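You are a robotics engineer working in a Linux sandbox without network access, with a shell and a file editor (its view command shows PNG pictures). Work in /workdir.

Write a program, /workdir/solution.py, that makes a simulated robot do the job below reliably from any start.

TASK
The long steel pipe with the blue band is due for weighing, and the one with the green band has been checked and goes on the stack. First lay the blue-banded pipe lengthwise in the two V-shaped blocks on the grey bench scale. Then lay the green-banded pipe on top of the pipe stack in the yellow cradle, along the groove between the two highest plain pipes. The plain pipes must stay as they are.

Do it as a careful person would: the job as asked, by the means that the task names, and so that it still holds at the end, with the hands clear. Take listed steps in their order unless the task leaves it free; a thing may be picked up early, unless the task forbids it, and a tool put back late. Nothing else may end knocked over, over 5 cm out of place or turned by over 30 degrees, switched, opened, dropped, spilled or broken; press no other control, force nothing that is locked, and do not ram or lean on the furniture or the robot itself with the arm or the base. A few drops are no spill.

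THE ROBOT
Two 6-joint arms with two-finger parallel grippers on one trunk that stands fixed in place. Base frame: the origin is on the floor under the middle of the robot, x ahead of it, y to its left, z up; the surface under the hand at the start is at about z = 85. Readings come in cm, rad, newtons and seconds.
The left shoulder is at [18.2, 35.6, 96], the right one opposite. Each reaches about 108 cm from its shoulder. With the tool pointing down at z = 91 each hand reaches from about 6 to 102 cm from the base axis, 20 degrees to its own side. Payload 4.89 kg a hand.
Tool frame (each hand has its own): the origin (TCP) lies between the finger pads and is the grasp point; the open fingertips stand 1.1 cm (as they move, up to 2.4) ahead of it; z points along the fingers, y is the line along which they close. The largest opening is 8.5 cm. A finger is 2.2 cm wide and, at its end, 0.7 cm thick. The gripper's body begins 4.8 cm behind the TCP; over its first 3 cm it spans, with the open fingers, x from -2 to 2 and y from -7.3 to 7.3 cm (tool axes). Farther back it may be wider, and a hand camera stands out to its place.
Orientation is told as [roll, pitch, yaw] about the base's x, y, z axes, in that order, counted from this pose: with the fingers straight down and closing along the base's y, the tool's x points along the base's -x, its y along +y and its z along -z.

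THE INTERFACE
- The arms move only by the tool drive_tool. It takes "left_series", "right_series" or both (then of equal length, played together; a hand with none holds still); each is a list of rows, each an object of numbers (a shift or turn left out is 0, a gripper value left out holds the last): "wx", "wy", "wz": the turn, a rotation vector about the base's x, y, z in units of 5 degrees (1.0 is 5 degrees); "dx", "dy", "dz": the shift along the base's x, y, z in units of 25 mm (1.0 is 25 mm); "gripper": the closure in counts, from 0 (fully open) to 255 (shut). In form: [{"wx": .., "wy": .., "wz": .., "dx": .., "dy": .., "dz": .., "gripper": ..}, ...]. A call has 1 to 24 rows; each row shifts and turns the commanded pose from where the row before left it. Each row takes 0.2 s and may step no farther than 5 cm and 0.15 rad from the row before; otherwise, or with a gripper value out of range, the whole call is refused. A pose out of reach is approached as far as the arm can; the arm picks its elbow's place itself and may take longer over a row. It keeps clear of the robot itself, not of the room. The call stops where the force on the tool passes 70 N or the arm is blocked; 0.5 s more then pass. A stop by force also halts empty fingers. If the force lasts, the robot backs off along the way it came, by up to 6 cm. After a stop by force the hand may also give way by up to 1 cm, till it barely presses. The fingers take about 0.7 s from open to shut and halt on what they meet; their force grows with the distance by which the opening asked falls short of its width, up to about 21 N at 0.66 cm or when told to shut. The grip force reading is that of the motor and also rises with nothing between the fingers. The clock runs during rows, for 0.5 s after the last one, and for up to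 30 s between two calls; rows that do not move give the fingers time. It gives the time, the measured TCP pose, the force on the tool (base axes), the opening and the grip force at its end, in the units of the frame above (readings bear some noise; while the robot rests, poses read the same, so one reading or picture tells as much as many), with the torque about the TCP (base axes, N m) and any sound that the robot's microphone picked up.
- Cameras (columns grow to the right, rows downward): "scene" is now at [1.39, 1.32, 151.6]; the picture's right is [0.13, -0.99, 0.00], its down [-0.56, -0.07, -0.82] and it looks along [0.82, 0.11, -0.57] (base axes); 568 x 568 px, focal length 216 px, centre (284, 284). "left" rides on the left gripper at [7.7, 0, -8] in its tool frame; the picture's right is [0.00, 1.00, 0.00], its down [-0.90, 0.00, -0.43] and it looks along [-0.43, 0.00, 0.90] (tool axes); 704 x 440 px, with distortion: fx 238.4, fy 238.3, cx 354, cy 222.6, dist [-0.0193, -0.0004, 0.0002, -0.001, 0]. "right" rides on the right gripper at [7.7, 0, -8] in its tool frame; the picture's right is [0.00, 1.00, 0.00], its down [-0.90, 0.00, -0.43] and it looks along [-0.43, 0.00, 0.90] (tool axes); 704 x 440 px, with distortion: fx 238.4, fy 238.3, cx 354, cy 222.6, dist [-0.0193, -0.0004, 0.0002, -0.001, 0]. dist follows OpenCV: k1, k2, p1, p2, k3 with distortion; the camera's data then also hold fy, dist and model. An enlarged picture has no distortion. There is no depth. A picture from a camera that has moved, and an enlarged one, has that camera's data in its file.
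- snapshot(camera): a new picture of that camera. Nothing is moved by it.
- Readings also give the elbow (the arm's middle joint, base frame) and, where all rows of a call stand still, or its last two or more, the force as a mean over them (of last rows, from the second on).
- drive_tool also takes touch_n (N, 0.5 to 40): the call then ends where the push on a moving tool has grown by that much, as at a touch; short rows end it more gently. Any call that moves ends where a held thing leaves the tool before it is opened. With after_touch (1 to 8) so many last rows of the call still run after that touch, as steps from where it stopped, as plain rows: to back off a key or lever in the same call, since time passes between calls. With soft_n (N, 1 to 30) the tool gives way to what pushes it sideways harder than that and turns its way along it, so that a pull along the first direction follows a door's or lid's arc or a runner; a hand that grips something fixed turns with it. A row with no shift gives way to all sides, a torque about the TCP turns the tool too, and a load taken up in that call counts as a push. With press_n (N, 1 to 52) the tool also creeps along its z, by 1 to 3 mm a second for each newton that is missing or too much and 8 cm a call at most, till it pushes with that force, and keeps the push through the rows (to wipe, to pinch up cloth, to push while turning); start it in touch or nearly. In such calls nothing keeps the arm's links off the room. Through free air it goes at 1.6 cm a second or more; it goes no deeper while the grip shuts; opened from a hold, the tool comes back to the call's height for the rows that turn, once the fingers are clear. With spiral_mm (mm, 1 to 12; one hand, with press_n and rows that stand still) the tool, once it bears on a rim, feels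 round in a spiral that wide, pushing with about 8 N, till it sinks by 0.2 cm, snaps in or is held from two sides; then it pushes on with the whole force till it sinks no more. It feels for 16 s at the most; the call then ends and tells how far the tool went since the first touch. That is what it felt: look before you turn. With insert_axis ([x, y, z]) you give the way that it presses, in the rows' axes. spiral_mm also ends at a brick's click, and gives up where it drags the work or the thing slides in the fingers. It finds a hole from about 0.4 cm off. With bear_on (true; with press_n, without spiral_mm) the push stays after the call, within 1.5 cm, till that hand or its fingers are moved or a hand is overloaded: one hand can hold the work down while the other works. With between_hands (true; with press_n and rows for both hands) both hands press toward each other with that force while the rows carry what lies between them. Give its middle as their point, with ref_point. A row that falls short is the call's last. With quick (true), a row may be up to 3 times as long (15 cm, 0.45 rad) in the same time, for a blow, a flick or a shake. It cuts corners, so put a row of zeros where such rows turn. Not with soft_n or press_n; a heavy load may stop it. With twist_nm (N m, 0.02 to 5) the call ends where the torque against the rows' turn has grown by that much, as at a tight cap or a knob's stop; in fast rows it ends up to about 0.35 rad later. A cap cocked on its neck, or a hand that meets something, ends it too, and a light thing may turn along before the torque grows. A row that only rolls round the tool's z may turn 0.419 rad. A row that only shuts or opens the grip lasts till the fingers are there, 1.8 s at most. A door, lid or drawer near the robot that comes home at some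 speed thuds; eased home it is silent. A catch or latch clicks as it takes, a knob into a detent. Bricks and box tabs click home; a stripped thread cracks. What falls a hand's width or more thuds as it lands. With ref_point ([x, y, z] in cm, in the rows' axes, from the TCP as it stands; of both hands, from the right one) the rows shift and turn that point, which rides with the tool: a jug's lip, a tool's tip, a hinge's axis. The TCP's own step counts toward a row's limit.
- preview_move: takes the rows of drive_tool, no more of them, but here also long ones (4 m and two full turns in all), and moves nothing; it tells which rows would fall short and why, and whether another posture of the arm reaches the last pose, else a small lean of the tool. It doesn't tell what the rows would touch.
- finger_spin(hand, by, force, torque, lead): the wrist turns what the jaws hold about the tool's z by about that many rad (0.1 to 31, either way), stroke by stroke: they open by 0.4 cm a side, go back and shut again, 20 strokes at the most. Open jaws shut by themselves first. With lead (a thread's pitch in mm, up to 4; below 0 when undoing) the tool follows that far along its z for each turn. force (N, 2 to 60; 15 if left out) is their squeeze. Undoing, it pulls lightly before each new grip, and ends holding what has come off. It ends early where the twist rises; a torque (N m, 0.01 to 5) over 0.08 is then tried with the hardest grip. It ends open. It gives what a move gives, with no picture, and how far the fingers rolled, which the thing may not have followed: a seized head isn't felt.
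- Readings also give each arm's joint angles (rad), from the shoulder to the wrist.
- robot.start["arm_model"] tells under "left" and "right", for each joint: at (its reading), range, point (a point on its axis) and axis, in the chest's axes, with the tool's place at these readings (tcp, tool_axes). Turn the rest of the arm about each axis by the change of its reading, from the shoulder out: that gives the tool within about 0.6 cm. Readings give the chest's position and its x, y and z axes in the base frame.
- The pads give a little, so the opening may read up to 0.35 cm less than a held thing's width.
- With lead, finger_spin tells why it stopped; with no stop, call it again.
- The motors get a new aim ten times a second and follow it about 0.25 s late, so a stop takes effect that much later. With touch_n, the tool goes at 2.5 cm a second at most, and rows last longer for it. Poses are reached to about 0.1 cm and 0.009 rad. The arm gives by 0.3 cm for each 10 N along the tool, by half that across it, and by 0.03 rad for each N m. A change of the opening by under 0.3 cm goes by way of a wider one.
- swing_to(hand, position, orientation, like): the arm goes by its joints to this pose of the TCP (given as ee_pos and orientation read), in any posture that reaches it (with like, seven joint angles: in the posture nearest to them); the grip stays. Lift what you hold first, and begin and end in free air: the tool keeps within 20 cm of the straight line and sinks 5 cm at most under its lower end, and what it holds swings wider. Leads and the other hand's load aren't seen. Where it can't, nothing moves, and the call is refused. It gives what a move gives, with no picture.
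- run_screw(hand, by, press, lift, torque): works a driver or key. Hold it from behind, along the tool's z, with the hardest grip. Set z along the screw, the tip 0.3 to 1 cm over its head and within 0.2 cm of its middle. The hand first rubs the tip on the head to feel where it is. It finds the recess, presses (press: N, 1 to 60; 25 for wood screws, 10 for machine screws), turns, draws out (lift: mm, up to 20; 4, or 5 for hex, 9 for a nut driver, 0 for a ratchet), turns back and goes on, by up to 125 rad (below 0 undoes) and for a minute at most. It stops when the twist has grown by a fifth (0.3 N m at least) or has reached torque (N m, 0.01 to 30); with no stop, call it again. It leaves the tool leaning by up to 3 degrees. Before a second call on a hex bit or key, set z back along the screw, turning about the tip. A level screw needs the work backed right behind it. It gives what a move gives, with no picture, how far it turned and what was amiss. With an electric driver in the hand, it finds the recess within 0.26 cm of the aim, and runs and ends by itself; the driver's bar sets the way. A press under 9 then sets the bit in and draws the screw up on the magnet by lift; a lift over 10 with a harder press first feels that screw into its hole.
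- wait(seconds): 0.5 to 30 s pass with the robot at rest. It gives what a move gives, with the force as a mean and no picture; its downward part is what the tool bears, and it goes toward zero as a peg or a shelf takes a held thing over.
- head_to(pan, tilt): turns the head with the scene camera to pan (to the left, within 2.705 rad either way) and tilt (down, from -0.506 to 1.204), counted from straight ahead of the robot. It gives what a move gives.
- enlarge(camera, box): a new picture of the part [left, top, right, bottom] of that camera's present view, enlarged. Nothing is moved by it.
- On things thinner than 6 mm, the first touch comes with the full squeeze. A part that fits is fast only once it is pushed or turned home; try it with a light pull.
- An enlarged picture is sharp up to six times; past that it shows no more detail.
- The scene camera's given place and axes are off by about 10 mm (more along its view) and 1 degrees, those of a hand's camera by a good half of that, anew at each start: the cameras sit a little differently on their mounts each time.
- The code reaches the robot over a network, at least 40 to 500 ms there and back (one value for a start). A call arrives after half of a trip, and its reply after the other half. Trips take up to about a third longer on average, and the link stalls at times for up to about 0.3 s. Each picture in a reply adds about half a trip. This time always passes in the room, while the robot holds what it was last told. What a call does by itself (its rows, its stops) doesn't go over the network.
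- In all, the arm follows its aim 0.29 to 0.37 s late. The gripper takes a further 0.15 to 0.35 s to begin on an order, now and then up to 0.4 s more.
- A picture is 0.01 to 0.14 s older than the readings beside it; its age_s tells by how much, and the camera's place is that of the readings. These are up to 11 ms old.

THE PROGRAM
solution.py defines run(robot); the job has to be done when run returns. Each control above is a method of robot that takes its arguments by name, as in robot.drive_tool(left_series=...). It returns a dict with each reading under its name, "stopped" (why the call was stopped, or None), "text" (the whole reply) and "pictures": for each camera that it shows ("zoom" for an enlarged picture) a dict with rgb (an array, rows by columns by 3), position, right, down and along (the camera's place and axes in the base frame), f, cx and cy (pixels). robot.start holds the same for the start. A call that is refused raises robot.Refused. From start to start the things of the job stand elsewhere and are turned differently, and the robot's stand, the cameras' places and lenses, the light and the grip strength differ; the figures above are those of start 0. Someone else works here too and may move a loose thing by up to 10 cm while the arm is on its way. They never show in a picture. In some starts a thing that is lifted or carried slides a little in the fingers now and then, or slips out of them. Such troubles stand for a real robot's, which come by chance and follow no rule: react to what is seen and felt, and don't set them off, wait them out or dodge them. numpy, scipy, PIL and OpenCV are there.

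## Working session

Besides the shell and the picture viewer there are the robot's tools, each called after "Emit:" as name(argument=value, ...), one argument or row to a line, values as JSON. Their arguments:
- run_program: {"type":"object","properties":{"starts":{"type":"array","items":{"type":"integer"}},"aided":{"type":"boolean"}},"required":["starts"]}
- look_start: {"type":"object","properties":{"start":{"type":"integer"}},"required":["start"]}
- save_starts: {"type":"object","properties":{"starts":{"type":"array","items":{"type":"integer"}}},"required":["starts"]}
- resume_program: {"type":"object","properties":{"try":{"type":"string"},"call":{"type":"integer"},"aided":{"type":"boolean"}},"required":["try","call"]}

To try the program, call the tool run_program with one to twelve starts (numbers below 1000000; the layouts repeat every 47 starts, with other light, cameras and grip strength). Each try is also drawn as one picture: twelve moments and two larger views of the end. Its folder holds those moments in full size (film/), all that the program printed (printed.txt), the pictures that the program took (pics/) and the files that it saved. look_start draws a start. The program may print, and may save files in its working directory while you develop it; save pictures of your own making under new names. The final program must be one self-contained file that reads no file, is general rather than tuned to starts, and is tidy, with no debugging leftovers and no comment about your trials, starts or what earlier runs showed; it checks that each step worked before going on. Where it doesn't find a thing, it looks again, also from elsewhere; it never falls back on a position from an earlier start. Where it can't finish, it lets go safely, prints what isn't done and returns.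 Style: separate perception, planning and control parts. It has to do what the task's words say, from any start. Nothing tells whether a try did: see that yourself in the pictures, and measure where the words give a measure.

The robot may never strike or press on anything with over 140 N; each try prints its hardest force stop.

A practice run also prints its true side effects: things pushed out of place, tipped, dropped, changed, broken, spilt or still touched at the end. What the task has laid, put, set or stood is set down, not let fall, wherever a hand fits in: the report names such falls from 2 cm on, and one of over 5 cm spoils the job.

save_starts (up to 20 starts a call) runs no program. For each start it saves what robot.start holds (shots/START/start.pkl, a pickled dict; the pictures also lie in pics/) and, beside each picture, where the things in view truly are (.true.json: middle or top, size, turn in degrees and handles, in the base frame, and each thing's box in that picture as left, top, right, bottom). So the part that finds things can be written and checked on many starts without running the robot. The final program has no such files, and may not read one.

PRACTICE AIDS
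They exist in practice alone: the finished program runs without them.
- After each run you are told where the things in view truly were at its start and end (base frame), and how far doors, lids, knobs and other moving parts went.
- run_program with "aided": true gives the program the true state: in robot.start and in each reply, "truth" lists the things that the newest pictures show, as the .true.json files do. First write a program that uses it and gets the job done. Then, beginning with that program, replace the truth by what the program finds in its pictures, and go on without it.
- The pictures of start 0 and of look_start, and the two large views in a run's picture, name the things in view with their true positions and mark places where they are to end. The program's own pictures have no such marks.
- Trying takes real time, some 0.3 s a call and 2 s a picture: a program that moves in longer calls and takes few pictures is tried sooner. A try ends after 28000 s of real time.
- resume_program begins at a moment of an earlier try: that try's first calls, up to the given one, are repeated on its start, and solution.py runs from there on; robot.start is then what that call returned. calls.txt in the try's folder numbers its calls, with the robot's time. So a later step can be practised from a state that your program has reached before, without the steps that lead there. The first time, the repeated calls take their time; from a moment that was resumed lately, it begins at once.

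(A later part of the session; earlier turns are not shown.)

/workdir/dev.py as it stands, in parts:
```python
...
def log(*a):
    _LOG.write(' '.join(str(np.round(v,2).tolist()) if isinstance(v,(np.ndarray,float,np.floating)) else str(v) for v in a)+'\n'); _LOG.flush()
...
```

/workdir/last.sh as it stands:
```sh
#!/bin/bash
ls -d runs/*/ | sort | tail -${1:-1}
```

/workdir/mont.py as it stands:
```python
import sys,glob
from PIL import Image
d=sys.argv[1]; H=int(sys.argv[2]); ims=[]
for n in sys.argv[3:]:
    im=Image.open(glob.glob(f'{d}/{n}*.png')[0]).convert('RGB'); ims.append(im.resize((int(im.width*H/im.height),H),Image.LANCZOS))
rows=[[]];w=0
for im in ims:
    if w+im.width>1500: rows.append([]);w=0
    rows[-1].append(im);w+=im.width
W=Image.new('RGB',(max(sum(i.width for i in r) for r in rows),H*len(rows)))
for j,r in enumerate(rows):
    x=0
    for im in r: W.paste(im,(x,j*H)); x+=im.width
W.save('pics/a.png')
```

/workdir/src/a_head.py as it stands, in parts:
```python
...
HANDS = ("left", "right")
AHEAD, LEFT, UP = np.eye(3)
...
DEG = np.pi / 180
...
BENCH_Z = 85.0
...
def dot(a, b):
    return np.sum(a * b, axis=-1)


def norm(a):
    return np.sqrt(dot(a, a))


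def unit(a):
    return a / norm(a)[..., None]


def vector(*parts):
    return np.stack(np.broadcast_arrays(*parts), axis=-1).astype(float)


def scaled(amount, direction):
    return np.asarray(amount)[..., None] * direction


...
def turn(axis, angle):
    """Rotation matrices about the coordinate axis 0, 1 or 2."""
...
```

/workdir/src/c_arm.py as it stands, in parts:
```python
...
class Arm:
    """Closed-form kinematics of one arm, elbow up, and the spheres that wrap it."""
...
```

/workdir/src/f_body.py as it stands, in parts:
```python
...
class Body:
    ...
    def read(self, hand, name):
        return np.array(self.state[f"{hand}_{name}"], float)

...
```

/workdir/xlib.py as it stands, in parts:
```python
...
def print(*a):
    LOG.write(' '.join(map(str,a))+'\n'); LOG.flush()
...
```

Emit:
run_program(
  starts=[0,46],
  aided=true,
)

```text
start 0: the program ran to its end; ended at 51 s after 28 calls; force stops 0; side effects: none; picture: runs/015_start0/film.png
truly, at the start (base frame, cm): blue-marked steel pipe middle [75.8, 50.0, 110.9], turned -90.0 degrees; scale cradle top [74.0, -37.2, 92.3], turned -90.0 degrees; green-marked steel pipe middle [79.8, -20.0, 94.4], turned -90.0 degrees; pipe stack top top [76.0, 50.0, 107.1], turned -90.0 degrees; gauge anvil middle [52.0, -20.0, 93.0], slid to -0.0 (shut 0.0, open 6.2)
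truly, at the end (base frame, cm): blue-marked steel pipe middle [75.8, 50.0, 110.9], turned -90.0 degrees; scale cradle top [74.0, -37.2, 92.3], turned -90.0 degrees; green-marked steel pipe middle [79.8, -20.0, 94.4], turned -90.0 degrees; scale power key middle [59.5, -53.7, 89.6], slid to -0.0 (shut 0.0, open 0.4); tare key middle [59.5, -49.7, 89.6], slid to -0.0 (shut 0.0, open 0.4)
truly, parts that move: gauge anvil slides from 0 (shut) to 62 (open) mm: -0 at the start, -0 to -0 on the way, -0 at the end; tare key slides from 0 (shut) to 4 (open) mm: -0 at the start, -0 to -0 on the way, -0 at the end; scale power key slides from 0 (shut) to 4 (open) mm: -0 at the start, -0 to -0 on the way, -0 at the end; gauge power key slides from 0 (shut) to 4 (open) mm: -0 at the start, -0 to -0 on the way, -0 at the end; degreaser spray trigger turns from 0 (shut) to 20 (open) degrees: -0 at the start, -0 to -0 on the way, -0 at the end; deburrer hood turns from 0 (shut) to 100 (open) degrees: -0 at the start, -0 to -0 on the way, -0 at the end; deburrer switch turns from -9 (shut) to 9 (open) degrees: -9 at the start, -9 to -9 on the way, -9 at the end; wire wheel turns from 0 (shut) to 360 (open) degrees: 0 at the start, 0 to 0 on the way, 0 at the end

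start 46: the program ran to its end; ended at 43 s after 28 calls; force stops 0; side effects: none; picture: runs/015_start46/film.png
truly, at the start (base frame, cm): blue-marked steel pipe middle [80.8, 40.0, 110.9], turned -90.0 degrees; scale cradle top [93.9, -50.6, 92.3], turned -90.0 degrees; green-marked steel pipe middle [82.9, -33.5, 92.9], turned 39.0 degrees
truly, at the end (base frame, cm): blue-marked steel pipe middle [80.8, 40.0, 110.9], turned -90.0 degrees; scale cradle top [93.9, -50.6, 92.3], turned -90.0 degrees; green-marked steel pipe middle [82.9, -33.5, 92.9], turned 39.0 degrees
truly, parts that move: gauge anvil slides from 0 (shut) to 62 (open) mm: -0 at the start, -0 to -0 on the way, -0 at the end; gauge power key slides from 0 (shut) to 4 (open) mm: -0 at the start, -0 to -0 on the way, -0 at the end; tare key slides from 0 (shut) to 4 (open) mm: -0 at the start, -0 to -0 on the way, -0 at the end; scale power key slides from 0 (shut) to 4 (open) mm: -0 at the start, -0 to -0 on the way, -0 at the end; deburrer hood turns from 0 (shut) to 100 (open) degrees: -0 at the start, -0 to -0 on the way, -0 at the end; wire wheel turns from 0 (shut) to 360 (open) degrees: 0 at the start, 0 to 0 on the way, 0 at the end; deburrer switch turns from -9 (shut) to 9 (open) degrees: -9 at the start, -9 to -9 on the way, -9 at the end; degreaser spray trigger turns from 0 (shut) to 20 (open) degrees: -0 at the start, -0 to -0 on the way, -0 at the end
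```

```bash
cd /workdir; for d in $(./last.sh 2); do echo $d; cut -c1-200 $d/log.txt; ls $d $d/pics | grep -v json | tr '\n' ' '; done
```

```text
runs/015_start0/
0 3.4 [58.08, 35.08, 126.78] [56.87, -35.04, 122.32] [-0.0, -0.0, -0.0, -0.01, -0.0, -0.0]
1 7.9 [71.21, 45.05, 128.19] [73.09, -46.98, 123.48] [0.0, -0.0, 0.01, 0.01, -0.0, 0.0]
2 12.4 [73.53, 35.14, 124.77] [75.21, -35.3, 122.37] [0.0, 0.01, -0.03, -0.01, 0.0, 0.0]
3 16.8 [70.8, 25.37, 127.83] [72.89, -22.96, 123.44] [-0.0, -0.02, 0.03, 0.02, -0.0, -0.0]
scale [68.74, -48.13, 109.86]
scale [67.94, -37.06, 112.36]
green [76.35, -17.86, 114.79]
green [77.38, -32.53, 111.42]
blue [70.9, 50.89, 128.3]
blue [71.67, 38.78, 124.82]
end 50.7
runs/015_start0/: calls.txt data.pkl film film.png log.txt pics printed.txt solution.py  runs/015_start0//pics: 000_left.png 000_right.png 000_scene.png 002_left.png 003_right.png 006_left.png 007_right.png 009_left.png 010_right.png 013_left.png 014_right.png 018_right.png 021_right.png 023_right.png 026_right.png 030_left.png 032_left.png 035_scene.png runs/015_start46/
0 2.8 [57.9, 35.05, 126.91] [57.17, -35.06, 122.17] [-0.0, 0.0, -0.0, -0.01, -0.01, -0.0]
1 6.3 [71.35, 44.91, 128.31] [72.73, -46.98, 123.77] [-0.0, -0.02, 0.03, 0.02, -0.0, -0.0]
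2 9.8 [73.7, 35.37, 124.47] [75.51, -34.92, 121.75] [-0.0, 0.0, -0.01, -0.0, -0.01, 0.0]
3 13.4 [70.69, 25.43, 128.07] [72.85, -22.92, 123.65] [-0.0, 0.0, -0.0, -0.0, -0.0, -0.01]
scale [86.55, -61.46, 110.2]
scale [86.46, -50.04, 112.94]
green [79.91, -31.19, 113.69]
green [80.49, -46.02, 109.31]
blue [75.83, 41.03, 128.39]
blue [76.66, 28.52, 124.66]
end 42.9
runs/015_start46/: calls.txt data.pkl film film.png log.txt pics printed.txt solution.py  runs/015_start46//pics: 000_left.png 000_right.png 000_scene.png 002_left.png 003_right.png 006_left.png 007_right.png 009_left.png 010_right.png 013_left.png 014_right.png 018_right.png 020_right.png 022_right.png 025_right.png 029_left.png 031_left.png 034_scene.png 
```

```bash
cd /workdir; python3 mont.py runs/015_start0/pics 440 009_left 010_right 018_right 023_right 030_left 032_left
```

```text
(no output)
```

View /workdir/pics/a.png

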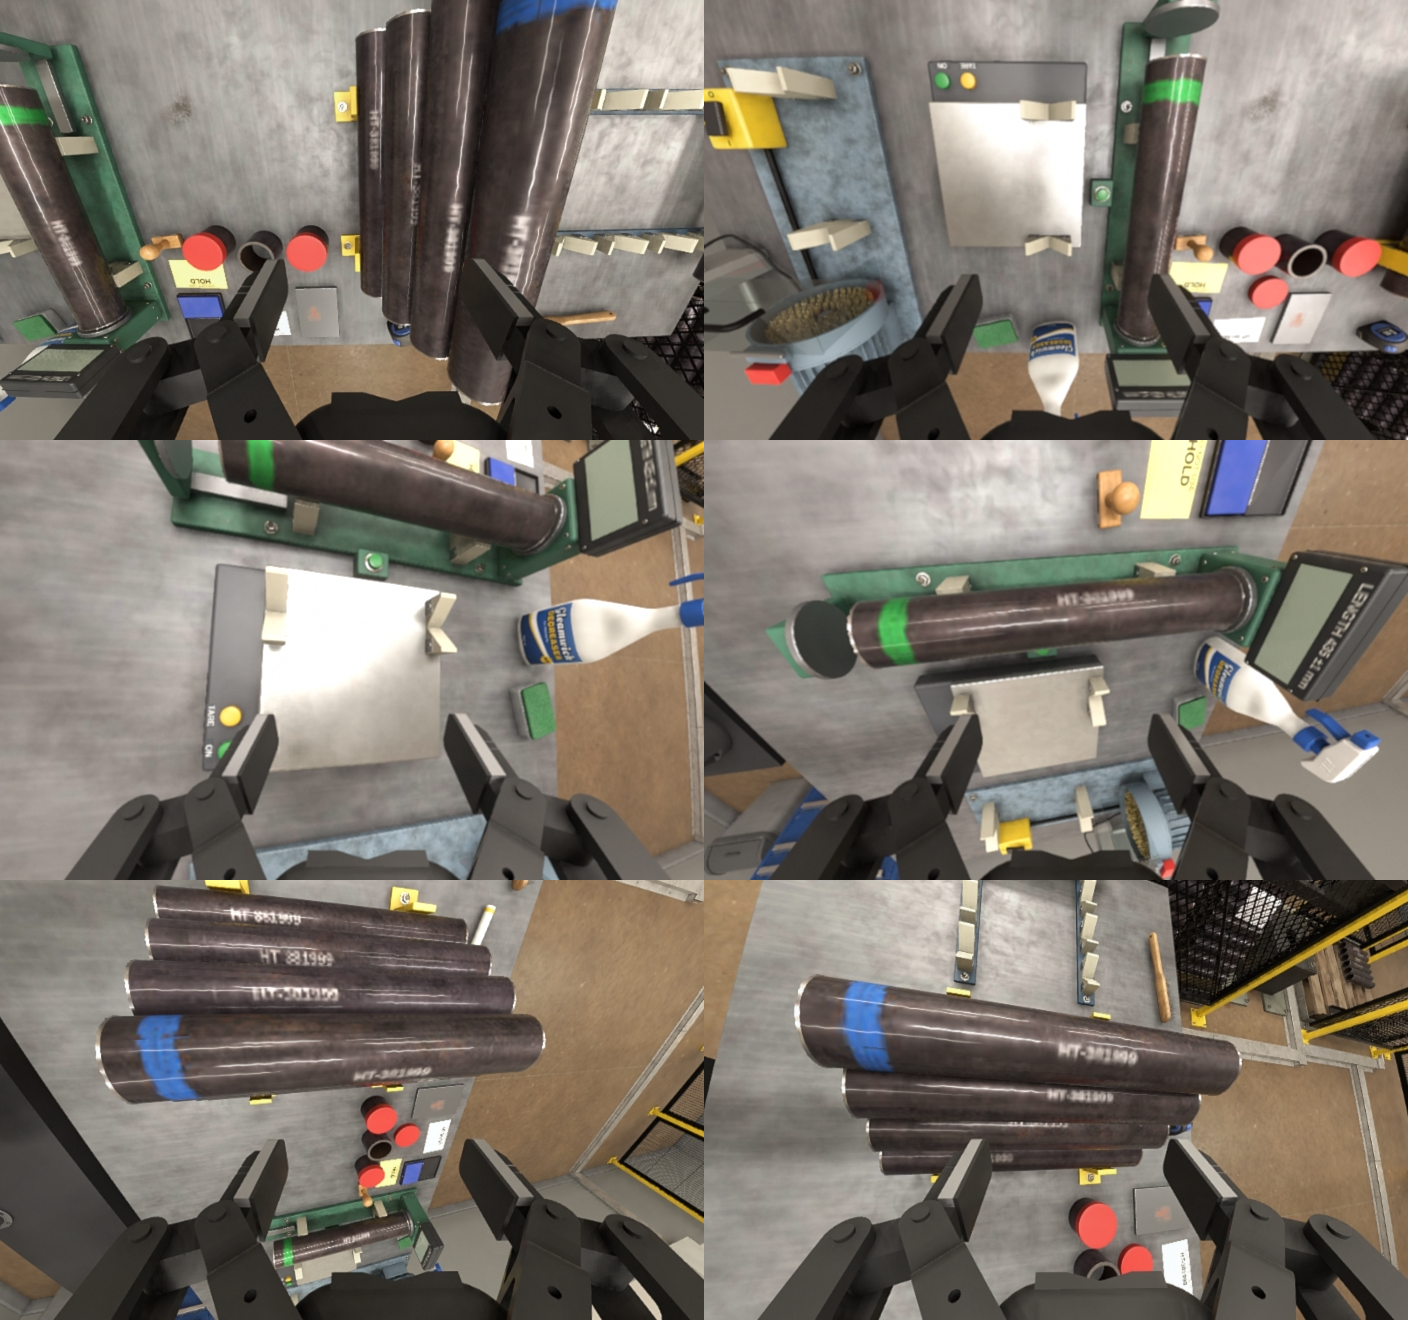

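```bash
cd /workdir; python3 mont.py runs/015_start46/pics 440 010_right 018_right 020_right 022_right
```

```text
(no output)
```

View /workdir/pics/a.png

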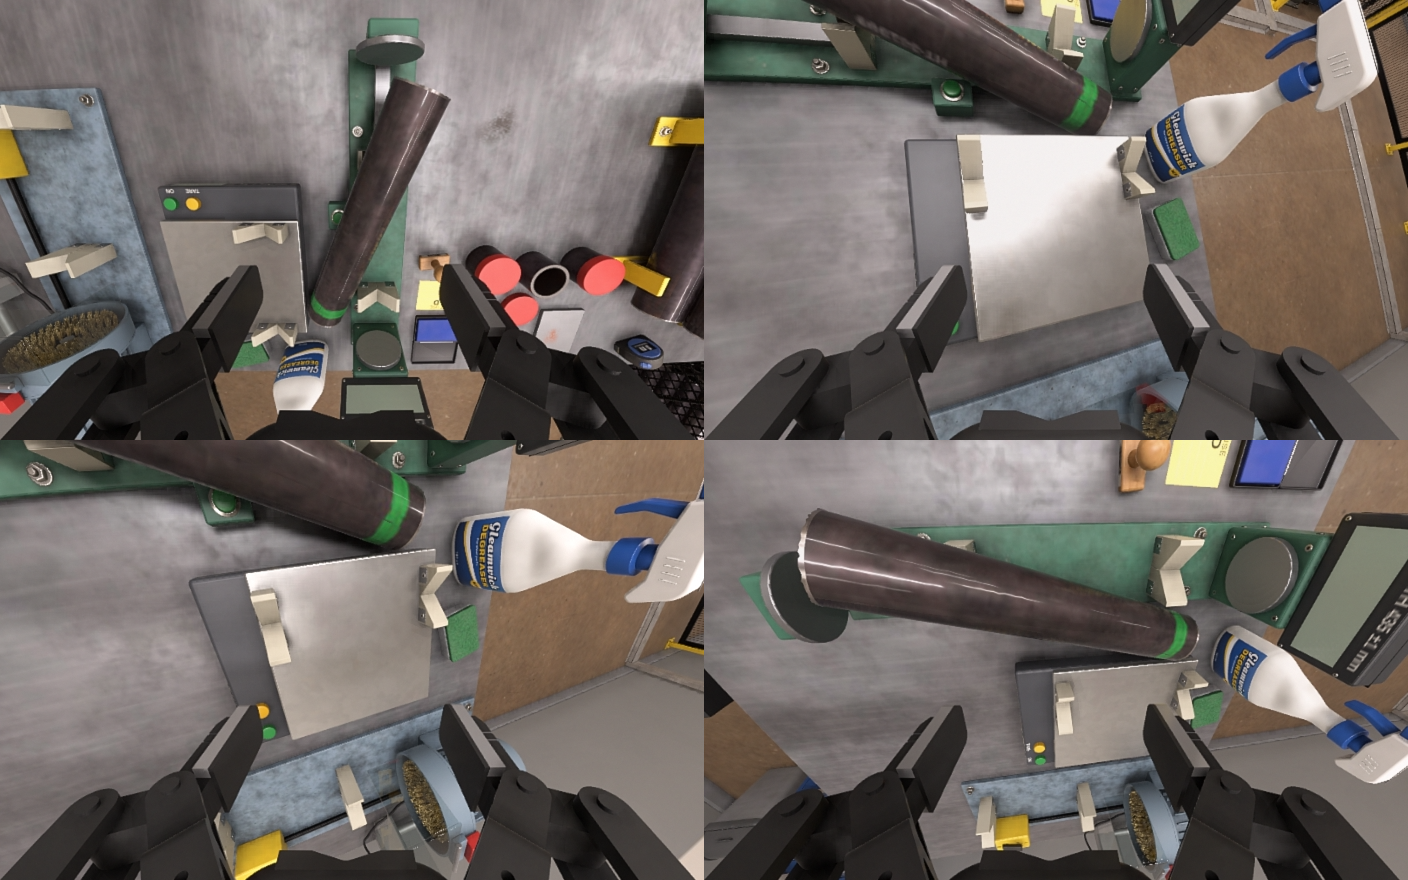

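```bash
cd /workdir/src && cat > b_view.py <<'EOF'

# ======================================================================================
# Perception
# ======================================================================================

class View:
    """One picture, freed of distortion and colour cast, with the place it was taken from."""

    def __init__(self, picture, arm_spheres=()):
        self.given = np.array(picture["position"]), np.c_[picture["right"], picture["down"], picture["along"]]
        self.origin, self.axes = self.given
        self.focal = np.array([picture["f"], picture.get("fy", picture["f"])])
        self.middle = np.array([picture["cx"], picture["cy"]])
        rgb = np.ascontiguousarray(picture["rgb"], np.uint8)
        self.clear = np.ones(rgb.shape[:2], np.uint8)
        if "dist" in picture:
            matrix = np.r_[np.c_[np.diag(self.focal), self.middle], [UP]]
            rgb = cv2.undistort(rgb, matrix, np.array(picture["dist"], float))
            row, column = np.indices(self.clear.shape)
            self.clear[row > self.middle[1] + 34 + 0.7 * np.maximum(np.abs(column - self.middle[0]) - 135, 0)] = 0
        for spheres in arm_spheres:
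            self._hide(spheres)
        self.grey = cv2.cvtColor(rgb, cv2.COLOR_RGB2GRAY)
        self.colour = self._balanced(rgb.astype(np.float32))

    def _hide(self, spheres):
        for pixel, depth, radius in zip(*self.project(spheres), Arm.RADII):
            if depth > radius and np.abs(pixel).max() < 3000:
                cv2.circle(self.clear, pixel.astype(int).tolist(), int(1.15 * self.focal[0] * radius / depth), 0, -1)

    def _balanced(self, rgb):
        """Scales the channels so that the prevailing grey, the bench, is 1."""
        pixels = rgb[::3, ::3][self.clear[::3, ::3] > 0]
        pixels = pixels[(pixels.min(-1) > np.percentile(pixels.min(-1), 50)) & (pixels.max(-1) < 250)]
        tint = unit(np.median(pixels, axis=0))
        for limit in (0.12, 0.06):
            spread = norm(unit(pixels) - tint)
            grey = np.median(pixels[spread <= max(limit, np.percentile(spread, 20))], axis=0)
            tint = unit(grey)
        return rgb / grey.astype(np.float32)

    def correct(self, mount):
        """Applies the camera's shift and turn on its mount, both in its own axes."""
        origin, axes = self.given
        self.origin, self.axes = origin + axes @ mount[:3], axes @ Rotation.from_rotvec(mount[3:]).as_matrix()
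        return self

    def project(self, points):
        local = (points - self.origin) @ self.axes
        return local[..., :2] / np.maximum(local[..., 2:], 1.0) * self.focal + self.middle, local[..., 2]

    def rays(self, pixels):
        flat = (np.asarray(pixels, float) - self.middle) / self.focal
        return unit(vector(flat[..., 0], flat[..., 1], 1) @ self.axes.T)

    def sample(self, layers, points):
        """The layers' values where these points show; nothing where they are hidden or out of view."""
        pixels, depth = self.project(points)
        pixels = np.where(depth[..., None] > 1, pixels, -9).astype(np.float32).reshape(-1, points.shape[-2], 2)
        return cv2.remap(layers, pixels, None, cv2.INTER_LINEAR).reshape(points.shape[:-1] + layers.shape[2:])


def find_mount(views):
    """How a hand camera really sits on its mount, from spots that show in several of its views."""
    sift = cv2.SIFT_create(1500, contrastThreshold=0.02)
    spots = [sift.detectAndCompute(view.grey, view.clear) for view in views]
    pairs = []
    for i in range(len(views)):
        for j in range(i):
            matches = [best for best, next_best in cv2.BFMatcher().knnMatch(spots[i][1], spots[j][1], k=2)
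                       if best.distance < 0.8 * next_best.distance]
            if matches:
                pairs.append((views[i], np.array([spots[i][0][match.queryIdx].pt for match in matches]),
                              views[j], np.array([spots[j][0][match.trainIdx].pt for match in matches])))

    def misses(mount):
        for view in views:
            view.correct(mount)
        parts = []
        for first, first_pixels, second, second_pixels in pairs:
            a, b, base = first.rays(first_pixels), second.rays(second_pixels), unit(second.origin - first.origin)
            spread = np.hypot(norm(np.cross(base, a)), norm(np.cross(base, b)))
            parts.append(first.focal[0] * dot(np.cross(base, a), b) / spread)
        return np.concatenate(parts)

    mount, usual = np.zeros(6), np.array([0.6] * 3 + [0.6 * DEG] * 3)
    for limit in (8.0, 2.0, 0.8):
        kept = np.abs(misses(mount)) < limit
        mount = least_squares(lambda guess: np.r_[misses(guess)[kept], 0.3 * guess / usual], mount,
                              loss="soft_l1", f_scale=limit / 4, x_scale=usual).x
    return mount, np.count_nonzero(np.abs(misses(mount)) < 0.5)

EOF
cd /workdir; cat > lib.py <<'EOF'
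import glob,pickle,time
exec(''.join(open(f).read() for f in sorted(glob.glob('/workdir/src/[a-z]_*.py'))))
def load(d):
    data,T=pickle.load(open(d+'/data.pkl','rb'))
    V=[]
    for tag,hand,pose,pic in data:
        pic['rgb']=cv2.imdecode(pic['rgb'],1); v=View(pic); v.tag=tag; v.hand=hand; v.pic=pic; V.append(v)
    M={}
    for h in HANDS:
        M[h],n=find_mount([v for v in V if v.hand==h and v.tag=='survey']); M[h+'n']=n
        for v in V:
            if v.hand==h: v.correct(M[h])
    return V,T,M
def ortho(v,x0,x1,y0,y1,z,s=10):
    X,Y=np.meshgrid(np.arange(x1,x0,-1/s),np.arange(y1,y0,-1/s),indexing='ij')
    return np.clip(v.sample(v.colour,vector(X,Y,z))*150,0,255).astype(np.uint8)
def save(im,name='a'): cv2.imwrite(f'/workdir/pics/{name}.png',im[...,::-1])
EOF
cat > t2.py <<'EOF'
from lib import *
for d in ('runs/015_start0','runs/015_start46'):
    t=time.time(); V,T,M=load(d); print(time.time()-t)
    for h in HANDS:
        m,n=find_mount([v for v in V if v.hand==h])
        print(h,M[h][:3].round(2),(M[h][3:]/DEG).round(2),M[h+'n'],'all:',m[:3].round(2),(m[3:]/DEG).round(2),n)
EOF
python3 t2.py
```

```text
1.1120190620422363
left [-0.32  2.44 -0.37] [ 2.02 -0.19  0.07] 38 all: [-0.31  0.75  0.25] [-0.   -0.31 -0.21] 132
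right [-0.25 -0.46 -0.06] [-0.21 -0.11 -0.19] 53 all: [-0.32 -0.09 -0.3 ] [ 0.01 -0.13 -0.09] 424
1.0427155494689941
left [ 1.09 -0.18 -0.26] [-0.18 -0.97  0.03] 36 all: [ 0.05 -0.31 -0.14] [-0.03  0.34  0.46] 133
right [0.39 0.38 0.8 ] [ 0.46 -0.44  0.29] 49 all: [0.19 0.25 0.33] [ 0.08 -0.31  0.39] 293
```

```bash
cd /workdir; python3 - <<'EOF'
s=open('src/b_view.py').read()
s=s[:s.index('def find_mount')]+'''def shared_spots(first, second):
    """Pixels of the same spots in two views, tracked in their projections onto the bench."""
    pitch = 0.2
    corner = (first.origin + second.origin) / 2 * [1, 1, 0] + [-45, -45, BENCH_Z]
    grid = corner + pitch * vector(*np.indices((450, 450))[::-1], 0)
    maps, usable = [], (grid[..., 0] > 28) & (grid[..., 0] < 112)
    for view in (first, second):
        grey = np.log(view.sample(view.grey.astype(np.float32), grid) + 20)
        detail = cv2.GaussianBlur(grey, (0, 0), 1.0) - cv2.GaussianBlur(grey, (0, 0), 6.0)
        detail /= np.sqrt(cv2.GaussianBlur(detail ** 2, (0, 0), 8.0)) + 0.02
        maps.append(np.clip(128 + 50 * detail, 0, 255).astype(np.uint8))
        usable &= (view.sample(view.clear, grid) > 0) & (unit(grid - view.origin)[..., 2] < -0.55)
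    spots = cv2.goodFeaturesToTrack(maps[0], 400, 0.02, 8, blockSize=9,
                                    mask=cv2.erode(usable.astype(np.uint8), np.ones((21, 21))))
    if spots is None:
        return np.zeros((0, 2)), np.zeros((0, 2))
    there, _, _ = cv2.calcOpticalFlowPyrLK(maps[0], maps[1], spots, None, winSize=(21, 21), maxLevel=2)
    back, _, _ = cv2.calcOpticalFlowPyrLK(maps[1], maps[0], there, None, winSize=(21, 21), maxLevel=2)
    alike = [np.corrcoef(*(cv2.getRectSubPix(m, (21, 21), p[0].tolist()).ravel() + np.linspace(0, 0.1, 441)
                           for m, p in zip(maps, pair)))[0, 1] for pair in zip(spots, there)]
    good = (norm(back - spots)[:, 0] < 0.5) & (np.array(alike) > 0.7)
    return tuple(view.project(corner + pitch * vector(*found[good, 0].T, 0))[0]
                 for view, found in ((first, spots), (second, there)))


def find_mount(views):
    """How a hand camera really sits on its mount: the correction that makes its views agree.

    Two sight lines of a spot have to meet, and those of most spots meet on the bench.
    """
    def misses(mount):
        for view in views:
            view.correct(mount)
        parts = []
        for first, second, (first_pixels, second_pixels) in pairs:
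            a, b = (view.origin + scaled((BENCH_Z - view.origin[2]) / ray[:, 2], ray)
                    for view, ray in ((first, first.rays(first_pixels)), (second, second.rays(second_pixels))))
            parallax = unit((a - first.origin) / (a - first.origin)[:, 2:] - (a - second.origin) / (a - second.origin)[:, 2:])
            parts.append(vector(np.cross(parallax, a - b)[:, 2], dot(parallax, a - b)))
        return np.concatenate(parts).ravel()

    mount, usual = np.zeros(6), np.array([0.6] * 3 + [0.6 * DEG] * 3)
    for scales in ((0.5, 0.15), (0.1, 0.05)):
        pairs = [(first, second, shared_spots(first.correct(mount), second.correct(mount)))
                 for i, first in enumerate(views) for second in views[:i]]
        for scale in scales:
            mount = least_squares(lambda guess: np.r_[misses(guess), 0.03 * guess / usual], mount,
                                  loss="cauchy", f_scale=scale, x_scale=usual).x
    return mount, np.count_nonzero(norm(misses(mount).reshape(-1, 2)) < 0.1)

'''
open('src/b_view.py','w').write(s)
EOF
python3 t2.py
```

```text
2.15842866897583
left [-0.95  0.6  -0.22] [0.04 0.13 0.22] 302 all: [-0.96  0.62 -0.12] [0.08 0.16 0.22] 417
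right [-0.33 -0.29 -0.28] [-0.26 -0.08  0.05] 95 all: [-0.29 -0.22 -0.46] [-0.24 -0.15  0.08] 463
2.1532480716705322
left [ 0.18 -0.37  0.25] [-0.03  0.32  0.3 ] 169 all: [ 0.18 -0.25 -0.01] [-0.03  0.27  0.33] 272
right [0.17 0.2  0.7 ] [ 0.1  -0.18  0.27] 271 all: [0.22 0.31 0.29] [ 0.12 -0.26  0.37] 544
```

```bash
cd /workdir; sed -i "s/ and v.tag=='survey'\]/ and (ALLV or v.tag=='survey')]/; s/^def load(d):/def load(d,ALLV=True):/" lib.py; cat >> lib.py <<'EOF'
def gridded(v,x0,x1,y0,y1,z,s=10,ox=0,oy=0,step=5):
    im=ortho(v,x0+ox,x1+ox,y0+oy,y1+oy,z,s).copy()
    for x in range(int(np.ceil(x0/step))*step,int(x1)+1,step):
        r=int(round((x1-x)*s)); im[r:r+1,::4]=(255,0,0); cv2.putText(im,str(x),(2,r-2),0,0.4,(255,255,0),1)
    for y in range(int(np.ceil(y0/step))*step,int(y1)+1,step):
        c=int(round((y1-y)*s)); im[::4,c:c+1]=(255,0,0); cv2.putText(im,str(y),(c+2,12),0,0.4,(255,255,0),1)
    return im
EOF
cat > t3.py <<'EOF'
from lib import *
V,T,M=load('runs/015_start46')
R=[v for v in V if v.hand=='right']
# gauge frame: origin stack x (81), gy=-30
save(np.hstack([gridded(R[2],-35,45,-22,18,87,12,81,-30),gridded(R[6],-35,45,-22,18,87,12,81,-30),gridded(R[7],-35,45,-22,18,87,12,81,-30)]))
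V,T,M=load('runs/015_start0')
R=[v for v in V if v.hand=='right']
save(np.hstack([gridded(R[i],-21,17,-22,10,z,15,74,-37.2) for i,z in((2,89.4),(4,90.2),(5,93.8))]),'b')
EOF
python3 t3.py
```

```text
(no output)
```

View /workdir/pics/a.png

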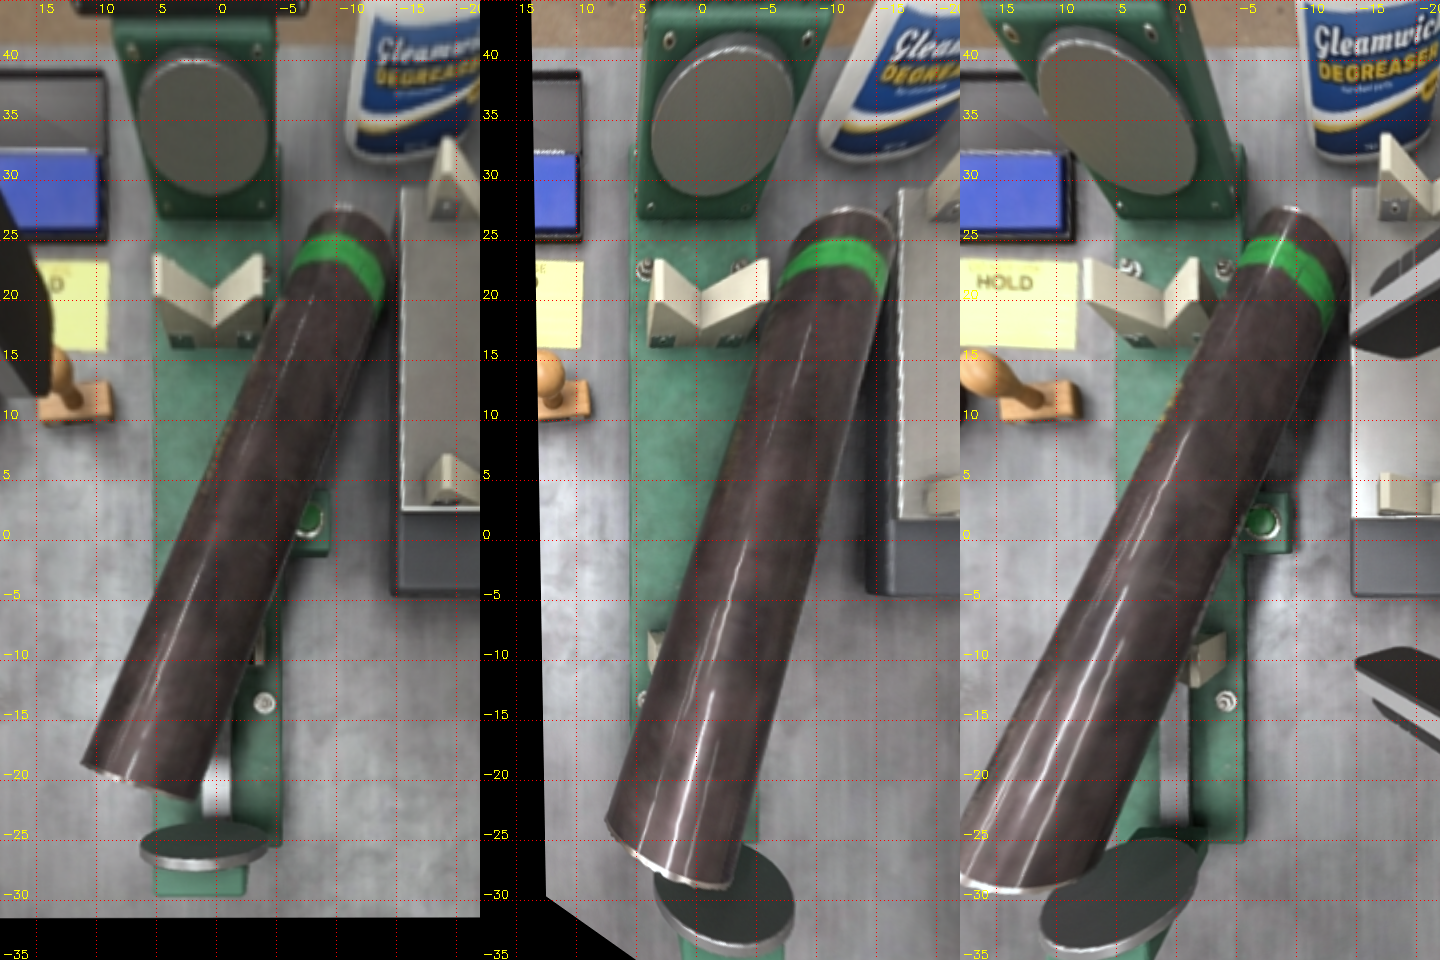

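View /workdir/pics/b.png

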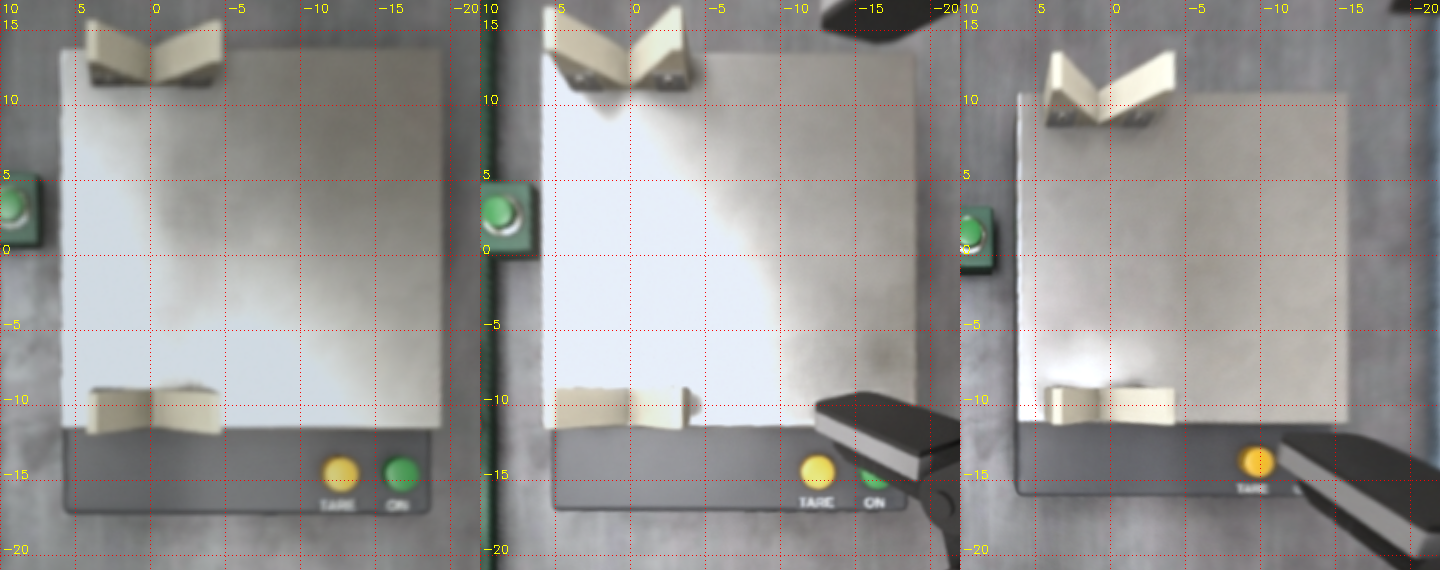

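```bash
cd /workdir; cat > t3.py <<'EOF'
from lib import *
for d in ('runs/015_start0','runs/015_start46'):
    V,T,M=load(d)
    for k,t in T.items(): print({a:b for a,b in t.items() if a in('name','centre','size','foot_top_z','yaw')})
# plane sweep height map
def sweep(V,x0,x1,y0,y1,s=4):
    X,Y=np.meshgrid(np.arange(x1,x0,-1/s),np.arange(y1,y0,-1/s),indexing='ij'); Z=np.arange(85,118,0.5); C=[]
    for z in Z:
        P=vector(X,Y,z); ims=[];ms=[]
        for v in V:
            g=np.log(v.sample(v.colour,P)+0.1); g=g-cv2.GaussianBlur(g,(0,0),4); ims.append(g); ms.append(v.sample(v.clear,P)>0)
        sc=[]
        B=lambda a:cv2.GaussianBlur(a,(0,0),2)
        e=[B((g*g).sum(-1))+1e-3 for g in ims]
        for i in range(len(V)):
            for j in range(i): sc.append(np.where(ms[i]&ms[j],B((ims[i]*ims[j]).sum(-1))/np.sqrt(e[i]*e[j]),0))
        C.append(np.sort(sc,0)[-6:].mean(0))
    C=np.array(C); return X,Y,Z[C.argmax(0)],C.max(0)
import matplotlib; matplotlib.use('Agg'); import matplotlib.pyplot as plt
X,Y,H,S=sweep([v for v in V if v.hand!='scene'],40,130,-95,85)
plt.figure(figsize=(18,9)); plt.pcolormesh(Y+30,X-81,np.where(S>0.72,H,np.nan),cmap='nipy_spectral',vmin=85,vmax=117); plt.gca().invert_xaxis(); plt.colorbar(ticks=range(85,118,2)); plt.xticks(range(-65,116,5)); plt.yticks(range(-40,50,5)); plt.grid(alpha=.3); plt.tight_layout(); plt.savefig('pics/a.png',dpi=85)
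EOF
python3 t3.py
```

```text
{'name': 'blue-marked steel pipe', 'centre': [75.8, 50.0, 110.9], 'size': [7.6, 43.5, 7.6], 'yaw': -90.0, 'foot_top_z': [107.1, 114.8]}
{'name': 'scale cradle', 'size': [8.4, 46.0], 'yaw': -90.0}
{'name': 'green-marked steel pipe', 'centre': [79.8, -20.0, 94.4], 'size': [7.6, 43.5, 7.6], 'yaw': -90.0, 'foot_top_z': [89.2, 99.7]}
{'name': 'pipe stack top', 'size': [8.0, 44.0], 'yaw': -90.0}
{'name': 'gauge anvil', 'centre': [52.0, -20.0, 93.0]}
{'name': 'steel pipe', 'centre': [75.9, 46.1, 91.2], 'size': [7.6, 43.5, 7.6], 'yaw': -90.0, 'foot_top_z': [87.4, 95.0]}
{'name': 'gauge power key', 'centre': [77.5, -27.5, 88.4]}
{'name': 'bench scale', 'centre': [72.0, -43.7, 89.6], 'size': [25.0, 31.0, 9.2], 'yaw': -90.0, 'foot_top_z': [85.0, 94.2]}
{'name': 'red end cap', 'centre': [89.0, 24.0, 90.5], 'size': [8.3, 8.1, 1.6], 'yaw': -90.0, 'foot_top_z': [89.7, 91.3]}
{'name': 'rubber stamp', 'centre': [88.0, -8.0, 88.9], 'size': [6.2, 3.2, 7.8], 'yaw': -85.0, 'foot_top_z': [85.0, 92.8]}
{'name': 'degreaser spray trigger', 'centre': [111.4, -32.4, 107.5]}
{'name': 'pipe sample ring', 'centre': [89.0, 24.0, 88.0], 'size': [7.6, 7.6, 6.0], 'yaw': -90.0, 'foot_top_z': [85.0, 91.0]}
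{'name': 'blue-marked steel pipe', 'centre': [80.8, 40.0, 110.9], 'size': [7.6, 43.5, 7.6], 'yaw': -90.0, 'foot_top_z': [107.1, 114.8]}
{'name': 'scale cradle', 'size': [8.4, 46.0], 'yaw': -90.0}
{'name': 'green-marked steel pipe', 'centre': [82.9, -33.5, 92.9], 'size': [7.6, 43.5, 7.6], 'yaw': 39.0, 'foot_top_z': [84.1, 101.7]}
{'name': 'steel pipe', 'centre': [80.9, 43.8, 91.2], 'size': [7.6, 43.5, 7.6], 'yaw': -90.0, 'foot_top_z': [87.4, 95.0]}
{'name': 'gauge anvil', 'centre': [57.0, -30.0, 93.0]}
{'name': 'gauge power key', 'centre': [82.5, -37.5, 88.4]}
{'name': 'rubber stamp', 'centre': [93.0, -18.0, 88.9], 'size': [6.2, 3.2, 7.8], 'yaw': -85.0, 'foot_top_z': [85.0, 92.8]}
{'name': 'red end cap', 'centre': [93.5, -7.0, 90.5], 'size': [8.3, 8.1, 1.6], 'yaw': -10.0, 'foot_top_z': [89.7, 91.3]}
{'name': 'pipe sample ring', 'centre': [93.5, -7.0, 88.0], 'size': [7.6, 7.6, 6.0], 'yaw': -10.0, 'foot_top_z': [85.0, 91.0]}Traceback (most recent call last):
  File "/workdir/t3.py", line 19, in <module>
    import matplotlib; matplotlib.use('Agg'); import matplotlib.pyplot as plt
    ^^^^^^^^^^^^^^^^^
ModuleNotFoundError: No module named 'matplotlib'
```

View /workdir/pics/a.png

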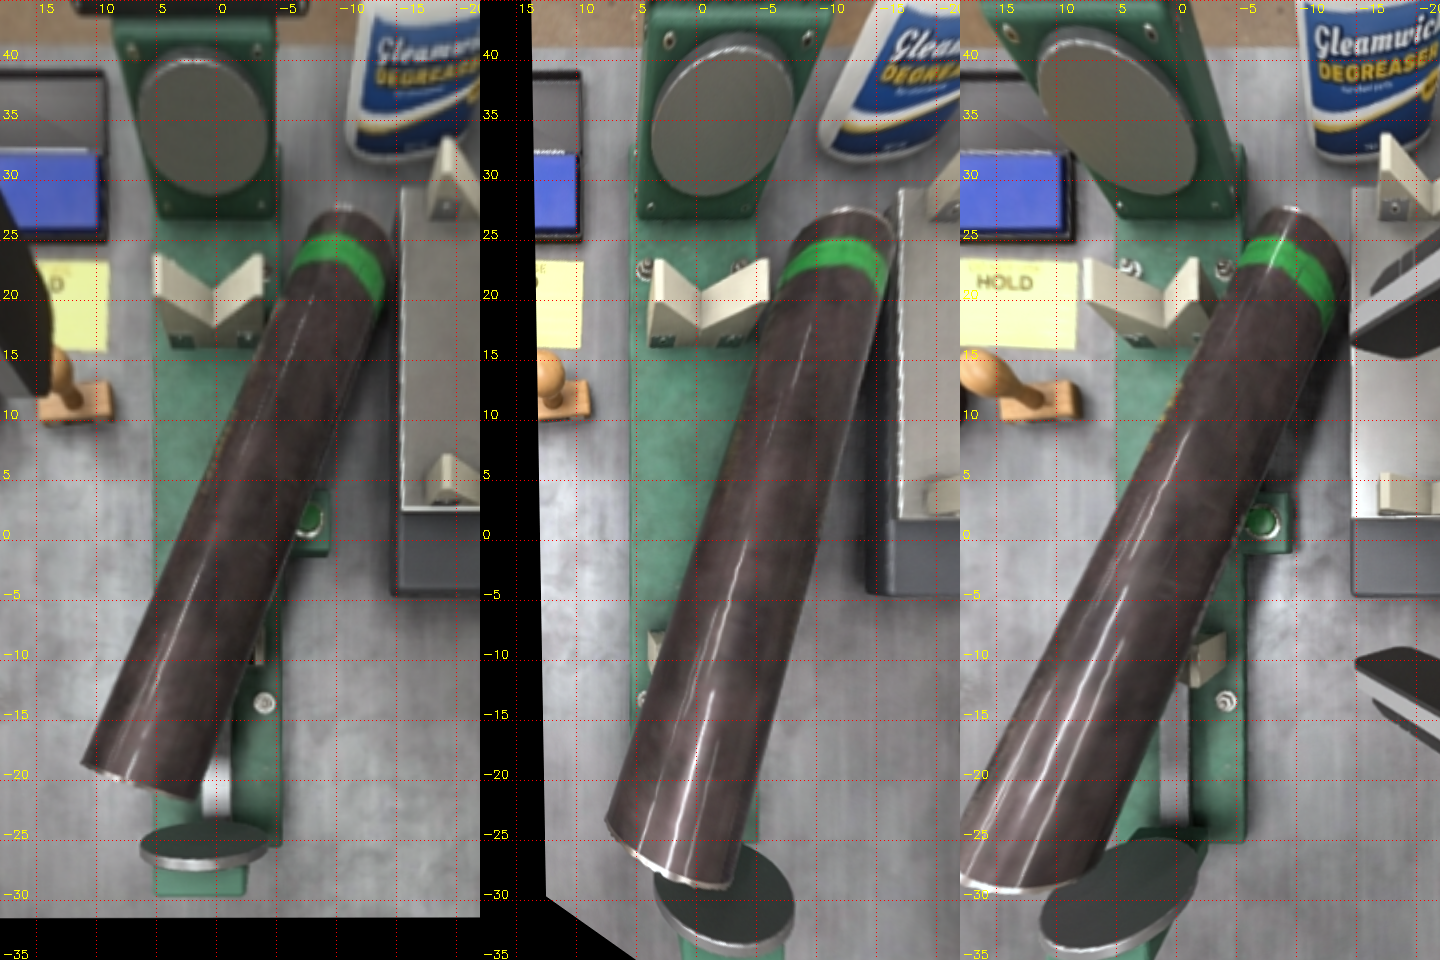

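```bash
cd /workdir; cat >> lib.py <<'EOF'
def wire(v,boxes,im=None,k=1):
    if im is None: im=cv2.resize(np.clip(v.colour*150,0,255).astype(np.uint8),None,fx=k,fy=k,interpolation=cv2.INTER_CUBIC)
    for o,yaw,(x0,x1,y0,y1,z0,z1) in boxes:
        P=np.array([[x,y,z] for x in(x0,x1) for y in(y0,y1) for z in(max(z0,85),z1)])@turn(2,yaw).T+o
        px,d=v.project(P); px=(px+.5)*k-.5
        for i in range(8):
            for b in(1,2,4):
                if i&b==0 and d[i]>2 and d[i|b]>2 and np.abs(px[[i,i|b]]).max()<5000: cv2.line(im,px[i].round().astype(int).tolist(),px[i|b].round().astype(int).tolist(),(255,0,255) if i&1 else (255,255,0),1)
    return im
EOF
cat > t3.py <<'EOF'
from lib import *
V,T,M=load('runs/015_start46'); V0,_,_=load('runs/015_start0')
B=[(-25,33,-5.3,5.3,80,87),(-24,-11,-1.3,1.3,80,88.5),(-11.2,-8.7,-4.2,4.2,80,92.5),(16,18.5,-4.2,4.2,80,92.5),(25.6,33,-5.2,5.2,80,101),(25.6,36,-8,8,101,112),(-26.5,-22.2,-4.6,4.6,80,99.5),(-1,4,-9.4,-5,80,88.8),(31.5,41,-21,-11,80,112),(10,14,8.5,15.5,80,92.8),(8,18.5,18.5,48.5,80,91.3),(-14,-9,50,55,80,95),(9,14,50,55,80,95),(-14,-9,85,90,80,95),(-14,-9,-62,-46,80,96),(12,40,-75,-44,80,110)]
bx=[(np.array([81,-30,0]),0,b) for b in B]; b0=[(np.array([76,-20,0]),0,b) for b in B]
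R=[v for v in V if v.hand=='right'];L=[v for v in V0 if v.hand=='left']; R0=[v for v in V0 if v.hand=='right']
save(np.vstack([np.hstack([wire(R[0],bx),wire(R[6],bx)]),np.hstack([wire(R[7],bx),wire(R0[1],b0)]),np.hstack([wire(R0[3],b0),wire(L[3],b0)])]))
EOF
python3 t3.py
```

```text
(no output)
```

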